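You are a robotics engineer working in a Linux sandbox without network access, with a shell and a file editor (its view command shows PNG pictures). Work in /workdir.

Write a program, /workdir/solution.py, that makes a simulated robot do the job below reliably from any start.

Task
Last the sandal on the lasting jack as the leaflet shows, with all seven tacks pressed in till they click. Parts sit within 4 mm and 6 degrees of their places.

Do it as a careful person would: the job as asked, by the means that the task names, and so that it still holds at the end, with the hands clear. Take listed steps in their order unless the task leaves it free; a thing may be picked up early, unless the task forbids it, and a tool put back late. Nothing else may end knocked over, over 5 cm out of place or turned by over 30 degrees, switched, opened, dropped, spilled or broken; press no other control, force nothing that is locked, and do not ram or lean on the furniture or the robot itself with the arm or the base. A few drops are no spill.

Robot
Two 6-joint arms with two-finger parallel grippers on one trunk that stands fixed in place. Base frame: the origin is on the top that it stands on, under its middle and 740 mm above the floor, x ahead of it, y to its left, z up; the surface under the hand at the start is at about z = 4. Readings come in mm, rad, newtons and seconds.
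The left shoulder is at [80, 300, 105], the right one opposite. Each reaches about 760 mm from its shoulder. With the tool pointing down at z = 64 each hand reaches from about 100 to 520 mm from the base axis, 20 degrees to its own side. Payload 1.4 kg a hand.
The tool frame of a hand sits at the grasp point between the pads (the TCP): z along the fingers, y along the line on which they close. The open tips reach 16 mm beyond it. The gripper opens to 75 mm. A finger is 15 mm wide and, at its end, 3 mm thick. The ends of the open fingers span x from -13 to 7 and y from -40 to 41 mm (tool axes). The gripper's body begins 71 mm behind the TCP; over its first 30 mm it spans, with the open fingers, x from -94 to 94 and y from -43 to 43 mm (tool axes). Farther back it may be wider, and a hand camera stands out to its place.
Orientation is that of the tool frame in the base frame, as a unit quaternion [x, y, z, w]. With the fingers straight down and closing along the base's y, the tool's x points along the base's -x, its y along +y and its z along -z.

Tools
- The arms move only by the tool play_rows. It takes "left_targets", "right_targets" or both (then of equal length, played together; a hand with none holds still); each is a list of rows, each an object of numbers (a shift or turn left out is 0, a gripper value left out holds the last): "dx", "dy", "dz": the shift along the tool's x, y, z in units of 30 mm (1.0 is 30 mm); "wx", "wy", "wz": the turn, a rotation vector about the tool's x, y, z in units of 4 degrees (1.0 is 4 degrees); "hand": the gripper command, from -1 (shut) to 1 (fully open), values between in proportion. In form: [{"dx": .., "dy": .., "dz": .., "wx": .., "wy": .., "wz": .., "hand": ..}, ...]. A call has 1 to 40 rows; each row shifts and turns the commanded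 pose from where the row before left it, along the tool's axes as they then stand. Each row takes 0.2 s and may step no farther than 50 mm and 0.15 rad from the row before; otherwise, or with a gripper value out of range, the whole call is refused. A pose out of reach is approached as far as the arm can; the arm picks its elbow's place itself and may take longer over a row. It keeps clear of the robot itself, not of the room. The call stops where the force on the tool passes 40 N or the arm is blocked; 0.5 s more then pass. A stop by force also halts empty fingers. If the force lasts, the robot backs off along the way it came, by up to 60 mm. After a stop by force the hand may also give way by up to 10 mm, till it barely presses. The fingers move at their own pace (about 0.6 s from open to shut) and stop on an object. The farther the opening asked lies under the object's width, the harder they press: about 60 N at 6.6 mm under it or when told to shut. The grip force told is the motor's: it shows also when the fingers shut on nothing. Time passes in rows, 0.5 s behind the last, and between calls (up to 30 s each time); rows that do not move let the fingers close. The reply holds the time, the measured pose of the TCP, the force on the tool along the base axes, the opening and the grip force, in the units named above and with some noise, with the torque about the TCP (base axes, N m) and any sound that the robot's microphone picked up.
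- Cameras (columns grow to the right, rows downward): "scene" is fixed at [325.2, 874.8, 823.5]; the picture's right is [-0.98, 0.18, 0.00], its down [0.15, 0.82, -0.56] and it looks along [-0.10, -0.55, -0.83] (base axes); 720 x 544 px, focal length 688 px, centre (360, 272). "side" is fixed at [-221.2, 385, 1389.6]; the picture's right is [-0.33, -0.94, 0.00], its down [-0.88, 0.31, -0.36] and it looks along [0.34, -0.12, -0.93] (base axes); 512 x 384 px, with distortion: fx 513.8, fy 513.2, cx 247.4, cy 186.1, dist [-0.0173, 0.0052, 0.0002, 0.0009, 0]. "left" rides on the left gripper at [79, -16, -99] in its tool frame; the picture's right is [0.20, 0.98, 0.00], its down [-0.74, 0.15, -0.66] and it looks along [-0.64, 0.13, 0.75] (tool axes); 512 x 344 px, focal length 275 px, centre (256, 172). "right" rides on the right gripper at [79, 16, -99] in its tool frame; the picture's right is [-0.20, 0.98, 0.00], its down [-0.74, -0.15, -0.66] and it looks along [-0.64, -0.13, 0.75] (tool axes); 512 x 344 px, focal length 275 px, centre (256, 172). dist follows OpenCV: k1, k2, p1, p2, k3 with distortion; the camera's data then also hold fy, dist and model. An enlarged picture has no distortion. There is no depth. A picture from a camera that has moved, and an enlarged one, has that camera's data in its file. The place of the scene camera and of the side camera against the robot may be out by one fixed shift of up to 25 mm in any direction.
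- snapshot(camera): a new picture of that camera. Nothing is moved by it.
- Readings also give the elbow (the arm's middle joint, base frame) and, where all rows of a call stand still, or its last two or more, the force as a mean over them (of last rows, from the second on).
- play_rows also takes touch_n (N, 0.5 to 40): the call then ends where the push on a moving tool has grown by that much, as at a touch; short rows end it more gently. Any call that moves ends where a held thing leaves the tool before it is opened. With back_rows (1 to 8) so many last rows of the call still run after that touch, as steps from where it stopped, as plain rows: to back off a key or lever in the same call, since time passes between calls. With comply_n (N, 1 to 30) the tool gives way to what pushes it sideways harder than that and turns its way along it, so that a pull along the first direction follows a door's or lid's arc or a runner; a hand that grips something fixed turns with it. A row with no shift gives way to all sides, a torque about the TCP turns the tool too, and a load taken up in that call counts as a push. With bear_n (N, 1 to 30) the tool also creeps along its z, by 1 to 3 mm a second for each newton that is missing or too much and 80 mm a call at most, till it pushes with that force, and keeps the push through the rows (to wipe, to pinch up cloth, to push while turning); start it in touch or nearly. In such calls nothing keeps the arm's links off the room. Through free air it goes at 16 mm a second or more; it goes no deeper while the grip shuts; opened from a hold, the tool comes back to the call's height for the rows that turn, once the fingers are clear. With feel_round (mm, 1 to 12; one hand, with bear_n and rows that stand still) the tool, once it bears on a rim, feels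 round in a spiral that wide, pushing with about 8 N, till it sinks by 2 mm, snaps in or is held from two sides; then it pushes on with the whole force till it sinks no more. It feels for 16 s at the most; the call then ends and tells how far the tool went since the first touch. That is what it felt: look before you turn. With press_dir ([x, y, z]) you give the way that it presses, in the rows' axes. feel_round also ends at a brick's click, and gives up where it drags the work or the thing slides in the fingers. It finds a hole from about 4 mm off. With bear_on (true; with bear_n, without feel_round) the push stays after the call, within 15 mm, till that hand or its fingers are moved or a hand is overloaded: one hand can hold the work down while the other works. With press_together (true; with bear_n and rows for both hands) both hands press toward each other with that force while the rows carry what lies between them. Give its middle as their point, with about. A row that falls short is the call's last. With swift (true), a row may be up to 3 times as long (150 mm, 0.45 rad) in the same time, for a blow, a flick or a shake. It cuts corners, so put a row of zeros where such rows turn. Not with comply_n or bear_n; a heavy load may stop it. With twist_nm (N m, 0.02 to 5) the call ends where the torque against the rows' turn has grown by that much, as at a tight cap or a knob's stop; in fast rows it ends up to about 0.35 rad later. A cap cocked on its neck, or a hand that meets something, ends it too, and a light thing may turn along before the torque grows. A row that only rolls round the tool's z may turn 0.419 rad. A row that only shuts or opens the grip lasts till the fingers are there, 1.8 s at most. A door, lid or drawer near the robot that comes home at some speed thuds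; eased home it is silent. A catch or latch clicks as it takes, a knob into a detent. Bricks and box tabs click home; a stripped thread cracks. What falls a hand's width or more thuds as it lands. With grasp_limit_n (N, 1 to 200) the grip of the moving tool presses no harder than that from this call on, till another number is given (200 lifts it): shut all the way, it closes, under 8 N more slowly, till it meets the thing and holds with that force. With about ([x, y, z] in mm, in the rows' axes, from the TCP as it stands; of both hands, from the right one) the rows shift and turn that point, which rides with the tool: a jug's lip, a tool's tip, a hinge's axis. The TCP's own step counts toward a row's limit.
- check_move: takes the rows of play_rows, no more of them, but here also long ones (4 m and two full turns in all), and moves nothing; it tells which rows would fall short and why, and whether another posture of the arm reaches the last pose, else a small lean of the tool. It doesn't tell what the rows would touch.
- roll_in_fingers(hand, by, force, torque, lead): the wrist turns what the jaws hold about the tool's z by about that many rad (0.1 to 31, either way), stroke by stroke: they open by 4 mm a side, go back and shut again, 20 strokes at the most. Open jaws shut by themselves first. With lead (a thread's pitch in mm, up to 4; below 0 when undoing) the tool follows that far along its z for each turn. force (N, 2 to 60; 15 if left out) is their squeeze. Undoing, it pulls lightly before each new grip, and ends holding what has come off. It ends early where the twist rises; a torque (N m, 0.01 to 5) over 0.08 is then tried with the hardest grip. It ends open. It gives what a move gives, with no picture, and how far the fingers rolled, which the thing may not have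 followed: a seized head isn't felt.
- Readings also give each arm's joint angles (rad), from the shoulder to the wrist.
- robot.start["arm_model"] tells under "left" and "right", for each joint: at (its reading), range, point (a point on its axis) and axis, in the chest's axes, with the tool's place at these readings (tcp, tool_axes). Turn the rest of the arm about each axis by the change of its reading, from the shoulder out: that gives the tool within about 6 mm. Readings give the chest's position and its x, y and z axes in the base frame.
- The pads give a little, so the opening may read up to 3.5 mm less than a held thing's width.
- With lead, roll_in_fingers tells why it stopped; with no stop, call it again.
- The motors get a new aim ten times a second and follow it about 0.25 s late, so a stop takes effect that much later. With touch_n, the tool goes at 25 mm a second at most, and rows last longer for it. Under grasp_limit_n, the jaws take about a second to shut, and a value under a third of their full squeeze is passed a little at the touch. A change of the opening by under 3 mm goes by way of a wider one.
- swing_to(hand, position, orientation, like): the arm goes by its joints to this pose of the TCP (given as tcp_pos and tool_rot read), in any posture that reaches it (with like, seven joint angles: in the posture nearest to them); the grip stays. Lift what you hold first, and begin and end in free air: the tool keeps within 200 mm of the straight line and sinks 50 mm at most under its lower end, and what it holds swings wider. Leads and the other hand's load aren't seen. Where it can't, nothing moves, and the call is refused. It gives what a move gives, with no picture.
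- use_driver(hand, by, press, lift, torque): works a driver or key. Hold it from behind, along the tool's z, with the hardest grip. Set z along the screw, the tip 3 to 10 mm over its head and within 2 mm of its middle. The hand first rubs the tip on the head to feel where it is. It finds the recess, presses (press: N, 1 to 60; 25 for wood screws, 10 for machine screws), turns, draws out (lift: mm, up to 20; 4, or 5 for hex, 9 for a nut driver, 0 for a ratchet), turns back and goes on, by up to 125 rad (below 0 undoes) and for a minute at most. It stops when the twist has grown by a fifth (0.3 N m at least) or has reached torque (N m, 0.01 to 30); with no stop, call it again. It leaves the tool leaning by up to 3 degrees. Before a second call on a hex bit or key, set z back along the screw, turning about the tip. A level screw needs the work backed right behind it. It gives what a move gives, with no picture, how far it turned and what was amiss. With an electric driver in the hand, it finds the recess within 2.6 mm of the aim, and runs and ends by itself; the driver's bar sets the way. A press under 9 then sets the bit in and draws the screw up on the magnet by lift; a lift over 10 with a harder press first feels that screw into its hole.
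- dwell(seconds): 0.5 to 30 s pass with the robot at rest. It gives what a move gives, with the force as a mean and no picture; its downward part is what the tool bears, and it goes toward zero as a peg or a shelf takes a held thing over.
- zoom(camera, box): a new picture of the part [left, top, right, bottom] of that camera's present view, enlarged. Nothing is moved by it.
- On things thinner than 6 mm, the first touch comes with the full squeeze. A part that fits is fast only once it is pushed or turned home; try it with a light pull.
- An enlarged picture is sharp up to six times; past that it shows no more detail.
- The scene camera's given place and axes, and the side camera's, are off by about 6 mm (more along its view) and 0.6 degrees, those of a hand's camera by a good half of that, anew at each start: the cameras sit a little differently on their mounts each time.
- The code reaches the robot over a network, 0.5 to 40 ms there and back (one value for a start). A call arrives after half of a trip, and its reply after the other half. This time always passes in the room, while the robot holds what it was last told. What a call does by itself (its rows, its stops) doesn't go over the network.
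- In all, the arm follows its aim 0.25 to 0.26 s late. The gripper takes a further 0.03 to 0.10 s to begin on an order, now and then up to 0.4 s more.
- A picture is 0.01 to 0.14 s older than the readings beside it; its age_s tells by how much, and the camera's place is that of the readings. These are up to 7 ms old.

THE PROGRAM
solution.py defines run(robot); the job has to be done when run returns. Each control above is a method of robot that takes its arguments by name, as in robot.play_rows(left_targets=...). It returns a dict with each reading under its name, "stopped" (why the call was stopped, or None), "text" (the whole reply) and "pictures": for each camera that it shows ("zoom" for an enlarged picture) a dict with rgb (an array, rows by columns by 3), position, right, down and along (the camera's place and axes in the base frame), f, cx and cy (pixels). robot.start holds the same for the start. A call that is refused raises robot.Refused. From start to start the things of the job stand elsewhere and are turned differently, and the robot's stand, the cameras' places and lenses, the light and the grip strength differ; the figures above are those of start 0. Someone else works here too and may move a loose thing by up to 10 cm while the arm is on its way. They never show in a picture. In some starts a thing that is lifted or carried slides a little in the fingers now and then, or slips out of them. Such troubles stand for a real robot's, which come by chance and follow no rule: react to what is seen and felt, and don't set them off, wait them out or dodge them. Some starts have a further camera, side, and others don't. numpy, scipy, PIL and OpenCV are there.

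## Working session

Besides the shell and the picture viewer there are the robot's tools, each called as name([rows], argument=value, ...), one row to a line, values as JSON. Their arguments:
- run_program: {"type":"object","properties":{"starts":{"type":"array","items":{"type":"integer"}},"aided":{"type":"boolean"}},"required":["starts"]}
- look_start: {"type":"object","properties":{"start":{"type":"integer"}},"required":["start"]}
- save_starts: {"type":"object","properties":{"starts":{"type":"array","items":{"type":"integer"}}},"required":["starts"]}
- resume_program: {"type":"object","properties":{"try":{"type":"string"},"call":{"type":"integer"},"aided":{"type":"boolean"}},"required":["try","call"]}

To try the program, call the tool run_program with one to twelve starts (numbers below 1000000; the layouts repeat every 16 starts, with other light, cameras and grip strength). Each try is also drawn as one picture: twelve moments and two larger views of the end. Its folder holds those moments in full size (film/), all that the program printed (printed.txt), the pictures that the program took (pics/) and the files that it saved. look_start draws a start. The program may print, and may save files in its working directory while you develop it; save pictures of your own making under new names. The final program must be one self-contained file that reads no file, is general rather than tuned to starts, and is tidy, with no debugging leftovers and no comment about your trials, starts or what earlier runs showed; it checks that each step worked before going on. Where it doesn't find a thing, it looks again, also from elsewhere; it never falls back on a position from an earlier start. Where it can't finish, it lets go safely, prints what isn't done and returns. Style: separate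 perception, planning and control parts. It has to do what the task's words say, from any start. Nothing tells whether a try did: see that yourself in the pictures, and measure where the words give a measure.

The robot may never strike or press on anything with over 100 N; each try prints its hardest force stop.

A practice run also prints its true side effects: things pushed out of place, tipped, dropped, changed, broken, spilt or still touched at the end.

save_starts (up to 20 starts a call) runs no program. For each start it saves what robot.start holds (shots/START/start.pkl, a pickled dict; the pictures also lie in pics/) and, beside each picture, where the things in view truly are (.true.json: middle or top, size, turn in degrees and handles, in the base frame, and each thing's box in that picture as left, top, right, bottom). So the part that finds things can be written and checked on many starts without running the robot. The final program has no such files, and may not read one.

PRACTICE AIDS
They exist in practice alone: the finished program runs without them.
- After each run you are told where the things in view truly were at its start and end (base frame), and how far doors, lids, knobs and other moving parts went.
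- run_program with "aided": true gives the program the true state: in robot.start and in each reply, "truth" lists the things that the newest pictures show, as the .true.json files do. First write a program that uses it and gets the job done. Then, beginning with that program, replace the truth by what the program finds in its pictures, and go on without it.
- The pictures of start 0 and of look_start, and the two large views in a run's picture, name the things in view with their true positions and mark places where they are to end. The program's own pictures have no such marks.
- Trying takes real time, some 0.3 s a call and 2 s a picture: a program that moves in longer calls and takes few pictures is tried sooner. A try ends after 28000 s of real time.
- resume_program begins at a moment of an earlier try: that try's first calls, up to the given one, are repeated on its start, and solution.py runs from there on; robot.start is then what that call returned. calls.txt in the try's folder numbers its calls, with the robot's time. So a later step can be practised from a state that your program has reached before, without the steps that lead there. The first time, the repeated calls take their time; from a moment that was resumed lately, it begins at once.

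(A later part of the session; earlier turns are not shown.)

```bash
cd /workdir && ./ov 053_start71 0195 0197 0199 0201 0220 0222 0224 0274 0276; ./seg 053_start71 194 210 blind | cut -c1-150; sed -n '/^STAND\|^def stand\|^RACKS\|^NEIGHBOURS\|^NEXT_KIT\|^WORK_AREA/,+3p' src/b1_parts.py | cut -c1-200
```

```text
['0197_refit', '0199_refit', '0201_refit', '0220_refit', '0222_refit', '0224_refit', '0274_refit', '0276_refit']
 194| inspected 0.85 1.84 | 0.89 0.65 w0.89 [-52.1 -0.1 134.9] [-0.4 0.8 -0.2]
 194| verdict 0.90 0.86
 194| CHECKPOINT after step 372 MB
 194| STEP insole None 0
 195| PICK insole right width 52.2 open 64.2 cost 0.50+2.40 [0.04 0.71 -0.7]
 197| refit insole 0.72 0.08 [1.7 4.5 -3.2] [-4.4 1.9 -2.7] [-1.2 0.4 -0.1]
 197| PICK insole right width 52.2 open 64.2 cost 0.50+2.18 [0.04 0.51 -0.86]
 199| refit insole 0.74 0.09 [0.7 -3.6 0.8] [3.6 0.2 0.7] [-0.9 -0.1 0.2]
 201| refit insole 0.76 0.21 [-0.3 0.8 -0.1] [-0.8 -0.4 -0.5] [-2.3 -0.2 0.1]
 202| settle [-1.8 0.2 -0.8 0 0 -0.1]
 203| settle [-1.6 0.2 -0.9 0 0.1 -0.1]
 204| settle [-1 -0.5 -0.7 -0.1 -0 -0.2]
 205| settle [-1.2 -0.1 -0.8 -0.1 -0 -0.2]
 207| shut insole 0 38.9 for 52.2 [-3.9 -0.1 -2.1] [-0.7 -0.8 0.7]
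STAND = box([-204, -80], [115, 175], [0, 14]) + posts(-155.8, 145.3, 14)
RACKS = [([-196, -130], [-65, 65], [0, 18]),                                            # tack block
         ([91, 99], [205, 234], [0, 14]), ([99, 145], [215, 224], [0, 14]), ([145, 153], [205, 234], [0, 14]),
         ([234, 270.5], [-34, 34], [0, 36]), ([300.5, 333], [-34, 34], [0, 28]),         # strap racks
NEXT_KIT = box([378, 440], [-85, 460], [0, 10]) + box([398, 460], [-85, 460], [10, 46])
NEIGHBOURS = [([450, 800], [-85, 460], [40, 70]), ([430, 800], [280, 300], [0, 300]), ([-700, 700], [470, 480], [0, 600])]
LEAFLET = box([-154, 267], [0, 200], [-20, 312]).moved(pose([0, 275, 0], rot(X * -30.8 * DEG)))
NEXT_TABLES = joined([box([-480, -333], [y, y + 150], [-1, 0]) for y in range(-330, 400, 150)] + [box([380, 460], [-85, 400], [0, 40])])
WORK_AREA = np.array([[-400, -290], [385, 330]])

FINGER_LOOK = np.array([        # z, the rear and front x, the inner y, the outer y at the rear and at the front
    [14.1, -1.9, 5.0, 0, 0.5, 0.5], [12.65, -5.6, 6.8, 0, 1.1, 2.3], [5.05, -12.2, 7.2, 0, 2.0, 3.4],
```

View /tmp/a.png

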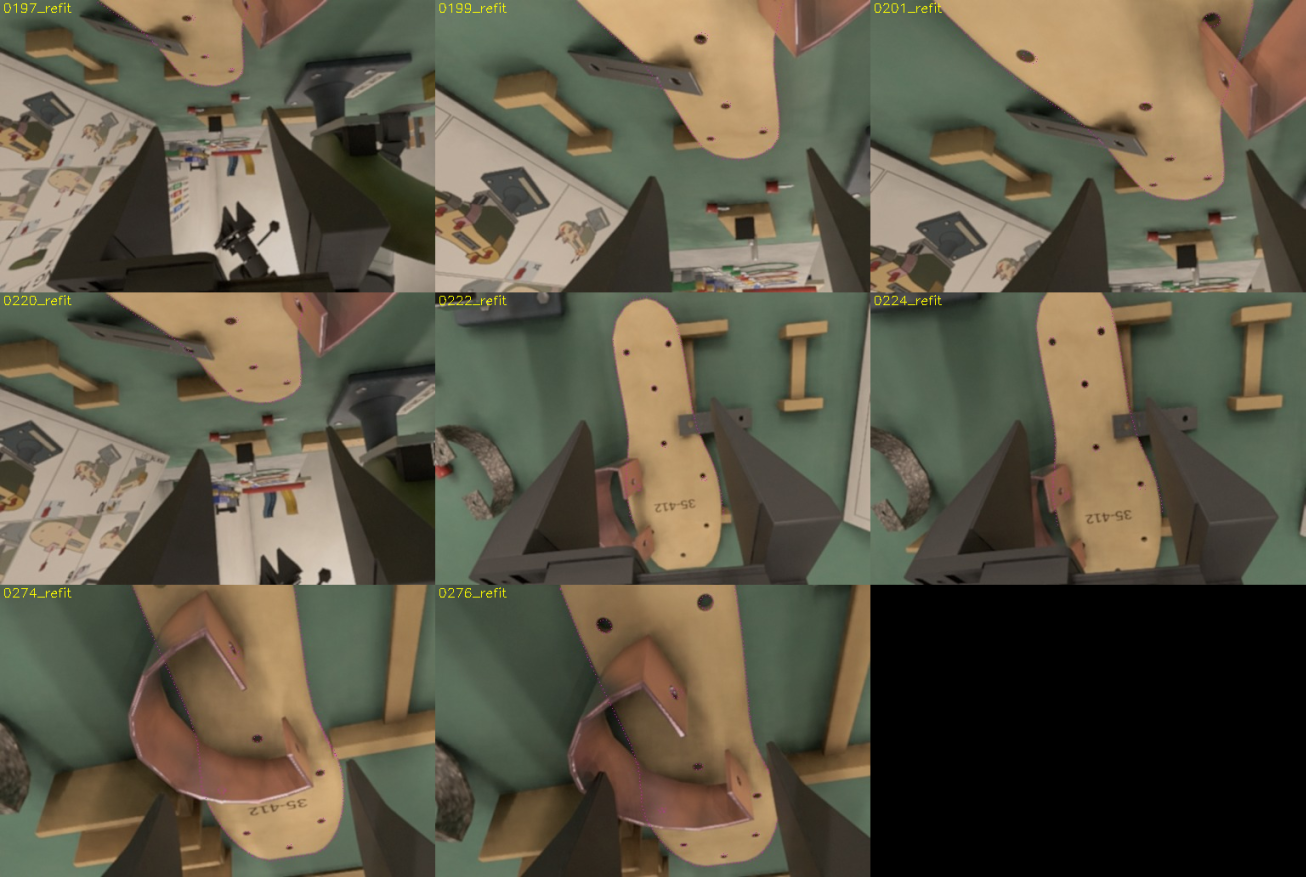

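```bash
cd /workdir && cat src/c3_search.py | sed -n 1,232p; sed -n '/^def find_parts/,$p' src/c3_search.py
```

```text
# ======================================================================
# Perception: finding things by their colour and their edges
# ======================================================================

HUES = {    # the logarithms of red and of blue over green, less those of the bench; then their spreads
    None: (0, 0, 0.06, 0.05), JACK_PART: (0.16, 0.21, 0.05, 0.05), LAST: (0.2, -0.33, 0.06, 0.11),
    INSOLE_PART: (0.4, -0.15, 0.08, 0.07), SHANK_PART: (0.24, 0.12, 0.05, 0.05), VAMP: (0.44, 0.09, 0.15, 0.06),
    BAND: (0.35, 0.04, 0.05, 0.05), HEEL: (0.42, -0.52, 0.12, 0.18), TACK: (1.2, 0.02, 0.4, 0.14)}
GREY_PARTS = {SHANK_PART, VAMP, BAND}
SURE = 0.8      # the merit of a fit that needs no further look


@functools.lru_cache(4)
def hues(view):
    light = np.log(cv2.GaussianBlur(view.rgb.astype(np.float32), (0, 0), 0.6) + 4)
    return light[..., [0, 2]] - light[..., 1:2]


def bench_hue(views):
    """The commonest green in one camera's pictures."""
    samples = np.concatenate([hues(v)[::3, ::3][~hand_mask(v)[::3, ::3]] for v in views])
    counts, reds, blues = np.histogram2d(*samples.T, bins=60, range=((-0.7, -0.1), (-0.5, 0.1)))
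    r, b = np.unravel_index(ndimage.gaussian_filter(counts, 2).argmax(), counts.shape)
    return np.median(samples[np.abs(samples - [reds[r], blues[b]]).max(1) < 0.06], 0)


@functools.lru_cache(90)
def likeness(view, part):
    """For each pixel, how like a part's colour it is (0 to 1); None stands for the bench."""
    hue = np.float32(HUES[part])
    off = (((hues(view) - np.float32(view.calibration.bench_hue) - hue[:2]) / hue[2:]) ** 2).sum(2)
    return 1 / (1 + (off / 2.5) ** 2)


@functools.lru_cache(64)
def open_sight(view):
    """The pixels that look down past the hand."""
    pixels = np.stack(np.meshgrid(*map(np.arange, view.size)), -1)
    return (view.rays(pixels)[..., 2] < -0.25) & ~hand_mask(view, 2.0)


@functools.lru_cache(600)
def packed_cover(view, mesh, packed_pose):
    cover = silhouette(view, mesh, np.reshape(packed_pose, (4, 4)))
    return np.packbits(cv2.dilate(cover.astype(np.uint8), np.ones((7, 7))), 1)


def sight_past(view, ignored):
    """The pixels in open sight that none of these posed shapes covers."""
    sight = open_sight(view)
    for mesh, T in ignored:
        sight = sight & (np.unpackbits(packed_cover(view, mesh, tuple(T.flat)), 1, sight.shape[1]) == 0)
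    return sight


class Block:
    """A grid of points in space, along the axes of a frame."""

    def __init__(self, frame, low, high, cell):
        self.frame = frame @ pose(low) @ np.diag(np.r_[np.broadcast_to(cell, 3), 1])
        self.shape, self.cell = np.ceil((np.array(high) - low) / cell).astype(int) + 1, np.min(cell)

    def spread(self, view, image):
        """A picture's values at the points (z, y, x)."""
        lens = np.array([[view.f, 0, view.centre[0]], [0, view.f, view.centre[1]], [0, 0, 1]])
        P = lens @ (inv(view.pose) @ self.frame)[:3]
        return np.array([cv2.warpPerspective(image, np.c_[P[:, :2], P[:, 3] + z * P[:, 2]], self.shape[:2].tolist(),
                                             flags=cv2.INTER_LINEAR | cv2.WARP_INVERSE_MAP) for z in range(self.shape[2])])

    def votes(self, views, part, ignored):
        """How far the pictures agree that each point has a part's colour (1), another's (-0.25) or the bench's (-1)."""
        total = 0
        for view in views:
            vote = 1.25 * likeness(view, part) - 0.25 - 0.75 * likeness(view, None)
            total = total + self.spread(view, cv2.merge([vote, np.ones_like(vote)]) * sight_past(view, ignored)[..., None])
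        return total[..., 0] / (total[..., 1] + 0.5)

    def at(self, values, points):
        index = np.clip(apply(np.linalg.inv(self.frame), points) + 0.5, 0, self.shape - 1).astype(int)
        return values[index[..., 2], index[..., 1], index[..., 0]]

    def points(self):
        return apply(self.frame, np.moveaxis(np.indices(self.shape[::-1])[::-1], 0, -1))


def blobs(part, views, ignored, block, count):
    """The places where the pictures agree best on a spot of a part's colour and about its size."""
    size = {TACK: 3, SHANK_PART: 6, VAMP: 18, BAND: 10, HEEL: 12}.get(part, 22) / block.cell
    votes, points = np.maximum(block.votes(views, part, ignored), 0), block.points()
    score = np.array([cv2.GaussianBlur(v, (0, 0), size) - 0.8 * cv2.GaussianBlur(v, (0, 0), 3 * size) for v in votes])
    places = []
    while len(places) < count and score.max() > 0.02:
        places.append(points[np.unravel_index(score.argmax(), score.shape)])
        score[:, np.linalg.norm(points[0, ..., :2] - places[-1][:2], axis=-1) < max(0.8 * part.radius, 16)] = 0
    return places


def best_views(views, middle, radius, count):
    """Those views that show most of a place, and largest."""
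    def merit(view):
        pixels = view.project(middle + compass(8) * radius * 0.6)
        column, row = np.round(pixels[view.inside(pixels, 2)]).astype(int).T
        away = view.pose[:3, 3] - middle
        return open_sight(view)[row, column].sum() ** 2 * away[2] / (away @ away) * math.sqrt(view.f)

    return [view for view in sorted(views, key=merit, reverse=True)[:count] if merit(view) > 0]


def edge_field(view, pixels):
    """The edges of a picture, spread over about so many pixels; each as a number whose angle is twice its direction."""
    return spread_edges(view, 2 ** (round(2 * math.log2(max(pixels, 1.0))) / 2))


@functools.lru_cache(20)
def spread_edges(view, level):
    blur = max(level / 3, 0.7)
    image = tones(view, blur)
    gx, gy = (cv2.Sobel(image, cv2.CV_32F, *order, scale=max(blur, 1.0) ** 0.7 / 8) for order in ((1, 0), (0, 1)))
    xx, xy, yy = ((a * b).sum(2) for a, b in ((gx, gx), (gx, gy), (gy, gy)))
    weight = ~hand_mask(view) / (xx + yy + 2.5 ** 2)
    field = cv2.GaussianBlur(cv2.merge([(xx - yy) * weight, 2 * xy * weight]), (0, 0), 0.6 * level)
    return np.pad(field, ((1, 1), (1, 1), (0, 0))).view(np.complex64)[..., 0]


def edge_scores(mesh, T, middle, shifts, view, tolerance):
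    """How well a shape's outline lies on a picture's edges after each of these shifts."""
    scale = view.f / np.linalg.norm(middle - view.pose[:3, 3])
    outline = Outline(mesh, T, view, spacing=max(2.0, 1.2 * tolerance * scale), own_hand=True)
    field = edge_field(view, tolerance * scale)
    moved = (view.project(middle + shifts) - view.project(middle))[:, None] + outline.pixels
    column, row = np.moveaxis(np.clip(moved + 1.5, 0, view.size + 1).astype(int), -1, 0)
    normals = (outline.normals[:, 0] - 1j * outline.normals[:, 1]) ** 2
    return (field[row, column] @ normals).real / (outline.possible + 12)


class Search:
    """A search for a part's pose near one place."""

    def __init__(self, part, middle, views, ignored=(), blockers=()):
        self.part, self.middle, self.blockers = part, middle, blockers
        self.views = best_views(views, middle, part.radius, 7)
        self.spread, self.step = max(0.45 * part.radius, 8.4), max(part.radius / 15, 1.2)
        reach = part.radius + self.spread
        self.block = Block(pose(), (middle - reach).clip([-1e4, -1e4, -2]), middle + reach, 0.8 * self.step)
        self.votes = self.block.votes(self.views, part, ignored) if self.views else None

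    def colour(self, poses):
        return self.block.at(self.votes, carried(poses, self.part.tinted)).mean(-1)

    def resting(self):
        """Likely poses among those in which the part lies still on something level."""
        part, found = self.part, []
        steps = np.arange(-self.spread, self.spread + 0.1, self.step)
        for rest in part.rests:
            level = max(self.middle[2] - part.middle(rest)[2], 0)
            heights = [0] if part is JACK_PART else np.unique(np.r_[0, np.maximum(level + self.step * np.arange(-3, 4, 1.5), 0)])
            shifts = np.stack(np.meshgrid(steps, steps, heights), -1).reshape(-1, 3)
            count = 1 if part is TACK and abs(rest[2, 2]) > 0.9 else int(2.6 * part.radius / self.step)
            for yaw in np.arange(count // (2 if part is SHANK_PART else 1)) * 2 * math.pi / count:
                T = pose(rotation=rot(Z * yaw)) @ rest
                T = shifted(T, (self.middle - apply(T, part.tinted.mean(0))) * [1, 1, 0])
                colours = self.colour(shifted(T, shifts)) + 0.03 * (shifts[:, 2] == 0)
                best = np.argsort(-colours)[:40]
                found.append((colours[best[0]], T, shifts[best], colours[best]))
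        poses = []
        for _, T, shifts, colours in sorted(found, key=lambda item: -item[0])[:36]:
            edges = np.mean([edge_scores(part.mesh, T, part.middle(T), shifts, v, self.step) for v in self.views[:3]], 0)
            poses.append(((colours + 3 * edges).max(), shifted(T, shifts[(colours + 3 * edges).argmax()])))
        return [T for _, T in sorted(poses, key=lambda item: -item[0])]

    def tumbled(self):
        """Likely poses among all, for a part that leans on something."""
        part, rng, count = self.part, np.random.default_rng(0), 2500
        poses = shifted(np.eye(4), self.middle + rng.normal(0, self.spread / 2, (count, 3)))
        poses[:, :3, :3] = Rotation.random(count, random_state=rng).as_matrix()
        to_middle = pose(-part.centre)
        scores = self.colour(poses @ to_middle)
        for k, size in enumerate(np.geomspace(0.3, 0.03, 60)):
            tried = shifted(poses, rng.normal(0, 0.6 * size * part.radius, (len(poses), 3)))
            tried[:, :3, :3] = Rotation.from_rotvec(rng.normal(0, size, (len(poses), 3))).as_matrix() @ poses[:, :3, :3]
            tried[:, 2, 3] -= np.minimum(carried(tried @ to_middle, part.corners)[..., 2].min(1), 0)
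            new = self.colour(tried @ to_middle)
            poses[new > scores], scores = tried[new > scores], np.maximum(new, scores)
            order = np.argsort(-scores)[:max(int(len(poses) * 0.955), 150)]
            poses, scores = poses[order], scores[order]
        if part in (INSOLE_PART, SHANK_PART):
            poses[poses[:, 2, 2] < 0] @= pose(rotation=rot(X * math.pi))
        return list(poses @ to_middle)

    def fitted(self, T, sigma, rarity=0.0):
        fit = fit_shape(self.part.mesh, T, self.views[:5], 2 * self.step, sigma, self.blockers, samples=160)
        rarity += 0.07 * (self.part is TACK and T[2, 2] < -0.9)
        least = 0.15 if fit.support > 0.92 and self.part is not TACK else -1       # shiny parts may mirror the bench
        fit.merit = fit.support + 0.5 * np.clip(self.colour(fit.pose), least, 0.7) - 0.25 - 0.3 * max(1.6 - fit.seen, 0) - rarity
        return fit

    def best(self, expected=()):
        """The best fit; its merit is near 1 where both the edges and the colour are right."""
        if not self.views:
            return Fit(np.eye(4))
        starts = list(expected) + distinct(self.part, self.resting(), 14 if self.part is TACK else 6)
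        fits = [self.fitted(T, (10, 10, 3, 0.02, 0.02, 0.3)) for T in starts]
        if max(fit.merit for fit in fits) < 0.9 and self.part not in (TACK, JACK_PART):
            starts = [max(fits, key=lambda fit: fit.merit).pose] + distinct(self.part, self.tumbled(), 8)
            fits += [self.fitted(T, (10, 10, 10, 0.3, 0.3, 0.3), 0.04) for T in starts]
        return max(fits, key=lambda fit: fit.merit)


def distinct(part, poses, count):
    chosen = []
    for T in poses:
        if len(chosen) < count and all(gap(T, other @ turn)[1] > 0.3 for other in chosen for turn in part.turns):
            chosen.append(T)
    return chosen


def shade(part, T, view, rival=None):
    """How far one picture shows a part's colour (1) rather than the bench's or a rival's (-1) where the part should be."""
    points = apply(T, part.tinted)
    pixels = view.project(points)
    column, row = np.round(pixels[view.inside(pixels)]).astype(int).T
    clear = ~hand_mask(view)[row, column]
    return (likeness(view, part) - likeness(view, rival))[row, column][clear].sum() / (clear.sum() + 3)


def spun_like(T, other):
    """A round part's pose, turned about its own axis till it is nearest to the other pose."""
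    x = T[:3, :3].T @ other[:3, 0]
    return T @ pose(rotation=rot(Z * math.atan2(x[1], x[0])))

def find_parts(part, views, jack, known, count, ignored, rejected, on_sole=False):
    """Fits for so many parts of one kind on the bench or the sole, apart from the known (part, pose) pairs; the best first."""
    same = [other.middle(T) for other, T in known if other is part]
    blockers = [(JACK, jack)] + [(other.mesh, T) for other, T in known if other is LAST]
    alike = [(other.mesh, T) for other, T in known if other is part or {other, part} <= GREY_PARTS]
    block = work_block(jack, {LAST: 80, INSOLE_PART: 26}.get(part, 32), (3, 3, 13) if part is LAST else (3, 3, 5))
    block = Block(jack @ LAST_ON_JACK, (-15, -55, 3), (240, 55, 23), (3, 3, 5)) if on_sole else block
    expected = [jack @ LAST_ON_STAND] if part is LAST else []
    fits = []
    for place in blobs(part, views, ignored + alike, block, count + 3 + len(rejected)):
        if sum(fit.merit > SURE for fit in fits) < count:
            near = [T for T in expected if np.linalg.norm(part.middle(T) - place) < 0.7 * part.radius]
            fit = Search(part, place, views, ignored + alike, blockers).best(near)
            say("  found", part.name, place.round(), part.middle(fit.pose).round(), round(fit.support, 2), round(fit.merit, 2))  #D
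            fit.merit -= 0.25 * sum(np.linalg.norm(part.middle(fit.pose) - middle) < part.radius for middle in rejected)
            if all(np.linalg.norm(part.middle(fit.pose) - middle) > 9 for middle in same):
                fits.append(fit)
                same += [part.middle(fit.pose)] if fit.merit > SURE else []
    return sorted(fits, key=lambda fit: -fit.merit)[:count]


def blind_spot(views, jack, explained, visited, hunting):
    """The place that the pictures show least, and how badly (0 to 1). In a hunt, only bare bench counts as shown."""
    block = Block(jack, [-333, -235, 2], [378, 270, 2], 6.0)
    points, shown = block.points()[0], 0
    for view in views:
        sharp = np.minimum(view.f / np.linalg.norm(points - view.pose[:3, 3], axis=-1) / 0.6, 1) ** 2
        shown = shown + sharp * block.spread(view, open_sight(view) * (likeness(view, None) if hunting else np.float32(1)))[0]
    lack = np.maximum(1 - shown / (1.2 if hunting else 2.5), 0) * (cKDTree(explained[:, :2]).query(points[..., :2])[0] > 5)
    lack = cv2.GaussianBlur(lack, (0, 0), 3 if hunting else 7, borderType=cv2.BORDER_CONSTANT) + 0.02
    for place in visited:
        lack *= 1 - 0.8 * np.exp(-((points - place)[..., :2] ** 2).sum(-1) / 90 ** 2)
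    return points[np.unravel_index(lack.argmax(), lack.shape)], lack.max()
```

```bash
cd /workdir && sed -n '/^class Scene/,/^def present_hold/p' src/d2_transfer.py | head -135; grep "found vamp\|THING vamp\|THING shank\|examined vamp" runs/053_start71/log.txt | cut -c1-120 | awk '$0~/THING|examined/ || $(NF)>0.5' | head -20; grep -h "THING vamp\|THING shank" runs/05[02]_start55/log.txt | cut -c1-100
```

```text
class Scene:
    """What is known of the bench."""

    def __init__(self, arms):
        self.arms, self.jack, self.things, self.lost = arms, None, [], []
        self.trunk = robot_shape(arms)
        self.robot = [(self.trunk.surface(9), 5.0)]

    def thing(self, part):
        return next((t for t in self.things if t.part is part), None)

    def loose(self, part):
        return [t for t in self.things if t.part is part and not t.placed]

    def lose(self, thing):
        self.things.remove(thing)
        self.lost.append(thing)

    def tack_at(self, hole):
        """The tack that stands in a hole."""
        place = self.thing(LAST).pose @ tack_place(hole)
        return next((t for t in self.lying() if t.part is TACK and t.pose[2, 2] > 0.95 and gap(t.pose, place)[0] < 8), None)

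    def has(self, part, T, without=()):
        """Whether a fit shows a thing that is known already, or only the jack's label, which looks like a shank."""
        corners = apply(inv(self.jack) @ T, part.corners)
        label = part is SHANK_PART and (np.abs(corners - LABEL.mean(0)) < np.ptp(LABEL, axis=0) / 2 + [8, 4, 8]).all()
        return label or any(t.part is part and np.linalg.norm(t.middle - part.middle(T)) < 9 for t in self.lying(without))

    def with_only(self, things):
        scene = copy.copy(self)
        scene.things = list(things)
        return scene

    def assembly(self, without=()):
        """The last with all that is on it, as one shape in the last's frame."""
        last = self.thing(LAST)
        return joined([t.part.mesh.moved(inv(last.pose) @ t.pose) for t in self.things if t.placed and t not in without])

    def base_for(self, thing):
        """The shape that a thing is put on, and its pose."""
        return (JACK, self.jack) if thing.part is LAST else (self.assembly([thing]), self.thing(LAST).pose)

    def move_assembly(self, T):
        change = T @ inv(self.thing(LAST).pose)
        for thing in self.things:
            if thing.placed:
                thing.pose = change @ thing.pose

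    def may_bear(self, part, T):
        """Whether what a part is put on, the jack or the last on it, can have this pose."""
        return np.less(gap(T @ LAST_ON_JACK if part is LAST else T, self.jack @ LAST_ON_JACK), (11, 4.5 * DEG)).all()

    def inspect(self, thing, guesses, views, stale=(), offsets=()):
        """Measures a thing on the jack or the last, together with what it is on. Returns its pose there, or None.

        A tack or the shank is first taken to be where the first guess says, as holes and pins leave it no other place.
        """
        part, (shape, base), found = thing.part, self.base_for(thing), []
        tries = [(3, np.array([0.5, 0.5, 2.5, 0.02, 0.02, 0.02]), guesses[0])] * (part in (TACK, SHANK_PART))
        tries += [(reach, reach * np.repeat([0.8, 0.012], 3), guess) for reach in (3.5, 9) for guess in guesses]
        for reach, sigma, guess in tries:
            bodies = [Body(shape, base, (1.5, 1.5, 1, 0.01, 0.01, 0.02)), Body(part.mesh, base @ guess, sigma, None, stale)]
            under, fit = fit_shapes(bodies, views, reach, samples=450, offsets=dict(offsets))
            say("  inspected %.2f %.2f | %.2f %.2f w%.2f" % (under.support, under.seen, fit.support, fit.seen, fit.weakest), dpose(under.pose, fit.pose))  #D
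            fit.support *= self.may_bear(part, under.pose)
            found.append((under.support + fit.support + fit.weakest / 2 - 0.04 * len(found), under, fit))
            if under.support > 0.5 and fit.weakest > 0.7:
                break
        _, under, fit = max(found, key=lambda fit: fit[0])
        for view in [v for v in views if v not in stale]:  #D
            draw("i", view, [(shape, under.drawn[view]), (part.mesh, fit.drawn[view])])  #D
        if fit.support < 0.45:
            return None
        if part is not LAST:
            self.move_assembly(under.pose)
        thing.pose = fit.pose
        return inv(under.pose) @ fit.pose

    def missing(self, part):
        return (sum(map(len, HOLES.values())) if part is TACK else 1) - sum(t.part is part for t in self.things)

    def find(self, part, views, count, rejected, everywhere=False, on_sole=False):
        """Fits for parts that are not yet known. Grey parts are told from grey furniture only when asked."""
        ignored = [(LEAFLET, self.jack)] + [(NEXT_TABLES, self.jack)] * (part is not LAST)
        if part in GREY_PARTS and not everywhere:
            ignored += [(JACK, self.jack), (self.trunk, pose())]
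        return find_parts(part, views, self.jack, [(t.part, t.pose) for t in self.lying()], count, ignored, rejected, on_sole)

    def blockers(self, thing):
        """The posed shapes that may hide some of a thing."""
        near = [t for t in self.lying([thing]) if np.linalg.norm(t.middle - thing.middle) < t.part.radius + thing.part.radius + 20]
        return self.hiding(near, thing.part)

    def hiding(self, things, part):
        """The bench and these things as posed shapes. The sandal counts as lower, lest it swallow a part that lies on it."""
        return [(BENCH, self.jack)] + [(t.part.mesh, shifted(t.pose, -2.5 * Z * (t.placed and part not in SLIDING))) for t in things]

    def footprints(self):
        furniture = [apply(self.jack, points) for points, _ in furniture_clouds()[:3]]
        return np.concatenate(furniture + [self.robot[0][0]] + [t.cloud for t in self.lying()])

    def lying(self, without=()):
        held = [arm.held for arm in self.arms]
        return [t for t in self.things if t not in without and t not in held]

    def hard_clouds(self, without=(), close=False):
        """What a hand must not touch. Unless it works close to the sandal, it gives that a wide berth."""
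        things = [(t.cloud, 2.0 if not t.placed else 0.4 if close else 9.0) for t in self.lying(without) if not t.light]
        return self.robot + [(apply(self.jack, points), slack) for points, slack in furniture_clouds()] + things

    def soft_clouds(self, without=()):
        return [(t.cloud, 1.0) for t in self.lying(without) if t.light]

    def around(self, arm, without=()):
        """All that this arm must keep clear of on its way."""
        other = arm.partner
        clouds = arm_clouds(other, other.q, other.opening)
        if other.held and other.held not in without:
            clouds.append((other.held.cloud, 1.0))
        if self.jack is None:
            unknown = box([0, 1], [-700, 700], [0, 500]).moved(pose([490, 0, 0], rot(Y * 30 * DEG)))
            return Obstacles(clouds + self.robot + [(unknown.surface(25), 10.0)], floor=100.0)
        return Obstacles(clouds + self.hard_clouds(without) + self.soft_clouds(without))


@functools.lru_cache(None)
def part_obstacles(part):
    return Obstacles([(part.cloud, 0.0)], floor=-1e4)


@functools.lru_cache(None)
def usable_grasps(part):
    """The grasps in which the closing fingers meet only what they are to hold, centred on it and with its true width."""
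    grasps = []
  42   90s cpu 23|   found vamp strap [ 337. -162.   17.] [ 351. -186.   17.] 0.81 0.64
  46  114s cpu 30|   examined vamp strap [ 351. -186.   17.] [ 353. -186.   15.] 0.78 0.56
  59  152s cpu 51|   found vamp strap [ 329. -204.   12.] [ 352. -187.   15.] 0.79 0.58
  64  182s cpu 69|   found vamp strap [236.  31.   2.] [274.  16.  62.] 0.65 0.58
  68  196s cpu 71|   examined vamp strap [274.  16.  62.] [270.  12.  69.] 0.5 0.36
  68  196s cpu 73|    THING shank [227.  47.  15.] tilt 84 
 136  392s cpu133|   examined vamp strap [ 551. -111.   29.] [ 553. -118.   33.] 0.42 0.26
 306  698s cpu190|   found vamp strap [ 330. -135.   27.] [ 329. -168.   12.] 0.8 0.52
 306  698s cpu192|   found vamp strap [ 310. -172.   17.] [ 329. -169.   12.] 0.7 0.53
 311  718s cpu193|   examined vamp strap [ 329. -169.   12.] [ 330. -169.   12.] 0.85 0.63
 319  740s cpu202|   found vamp strap [ 353. -203.   22.] [ 330. -170.   12.] 0.81 0.55
 319  740s cpu204|   found vamp strap [ 310. -157.   22.] [ 330. -170.   12.] 0.82 0.63
 319  740s cpu208|   found vamp strap [ 339. -126.   27.] [ 329. -170.   12.] 0.8 0.53
 332  782s cpu219|   examined vamp strap [ 75. 243.  32.] [ 72. 242.  28.] 0.4 0.4
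 332  782s cpu219|    THING shank [ 426. -113.    4.] tilt 8 
 427 1004s cpu270|   examined vamp strap [  85. -243.   30.] [  76. -239.   21.] 0.26 0.23
 427 1004s cpu270|    THING shank [ 426. -113.    4.] tilt 8 
 466 1089s cpu285|   found vamp strap [ 310. -181.   22.] [ 334. -169.   10.] 0.81 0.65
 470 1103s cpu287|   examined vamp strap [ 334. -169.   10.] [ 335. -170.   11.] 0.85 0.64
 474 1114s cpu294|   found vamp strap [ 310. -181.   22.] [ 335. -169.   11.] 0.82 0.63
  67  194s cpu 63|    THING vamp strap [ 354. -186.   15.] tilt 62 
 246  520s cpu137|    THING vamp strap [463.  32.   9.] tilt 90 
 246  520s cpu137|    THING shank [410.  -4.  -0.] tilt 0 
  67  177s cpu 44|    THING vamp strap [ 353. -185.   15.] tilt 62 
```

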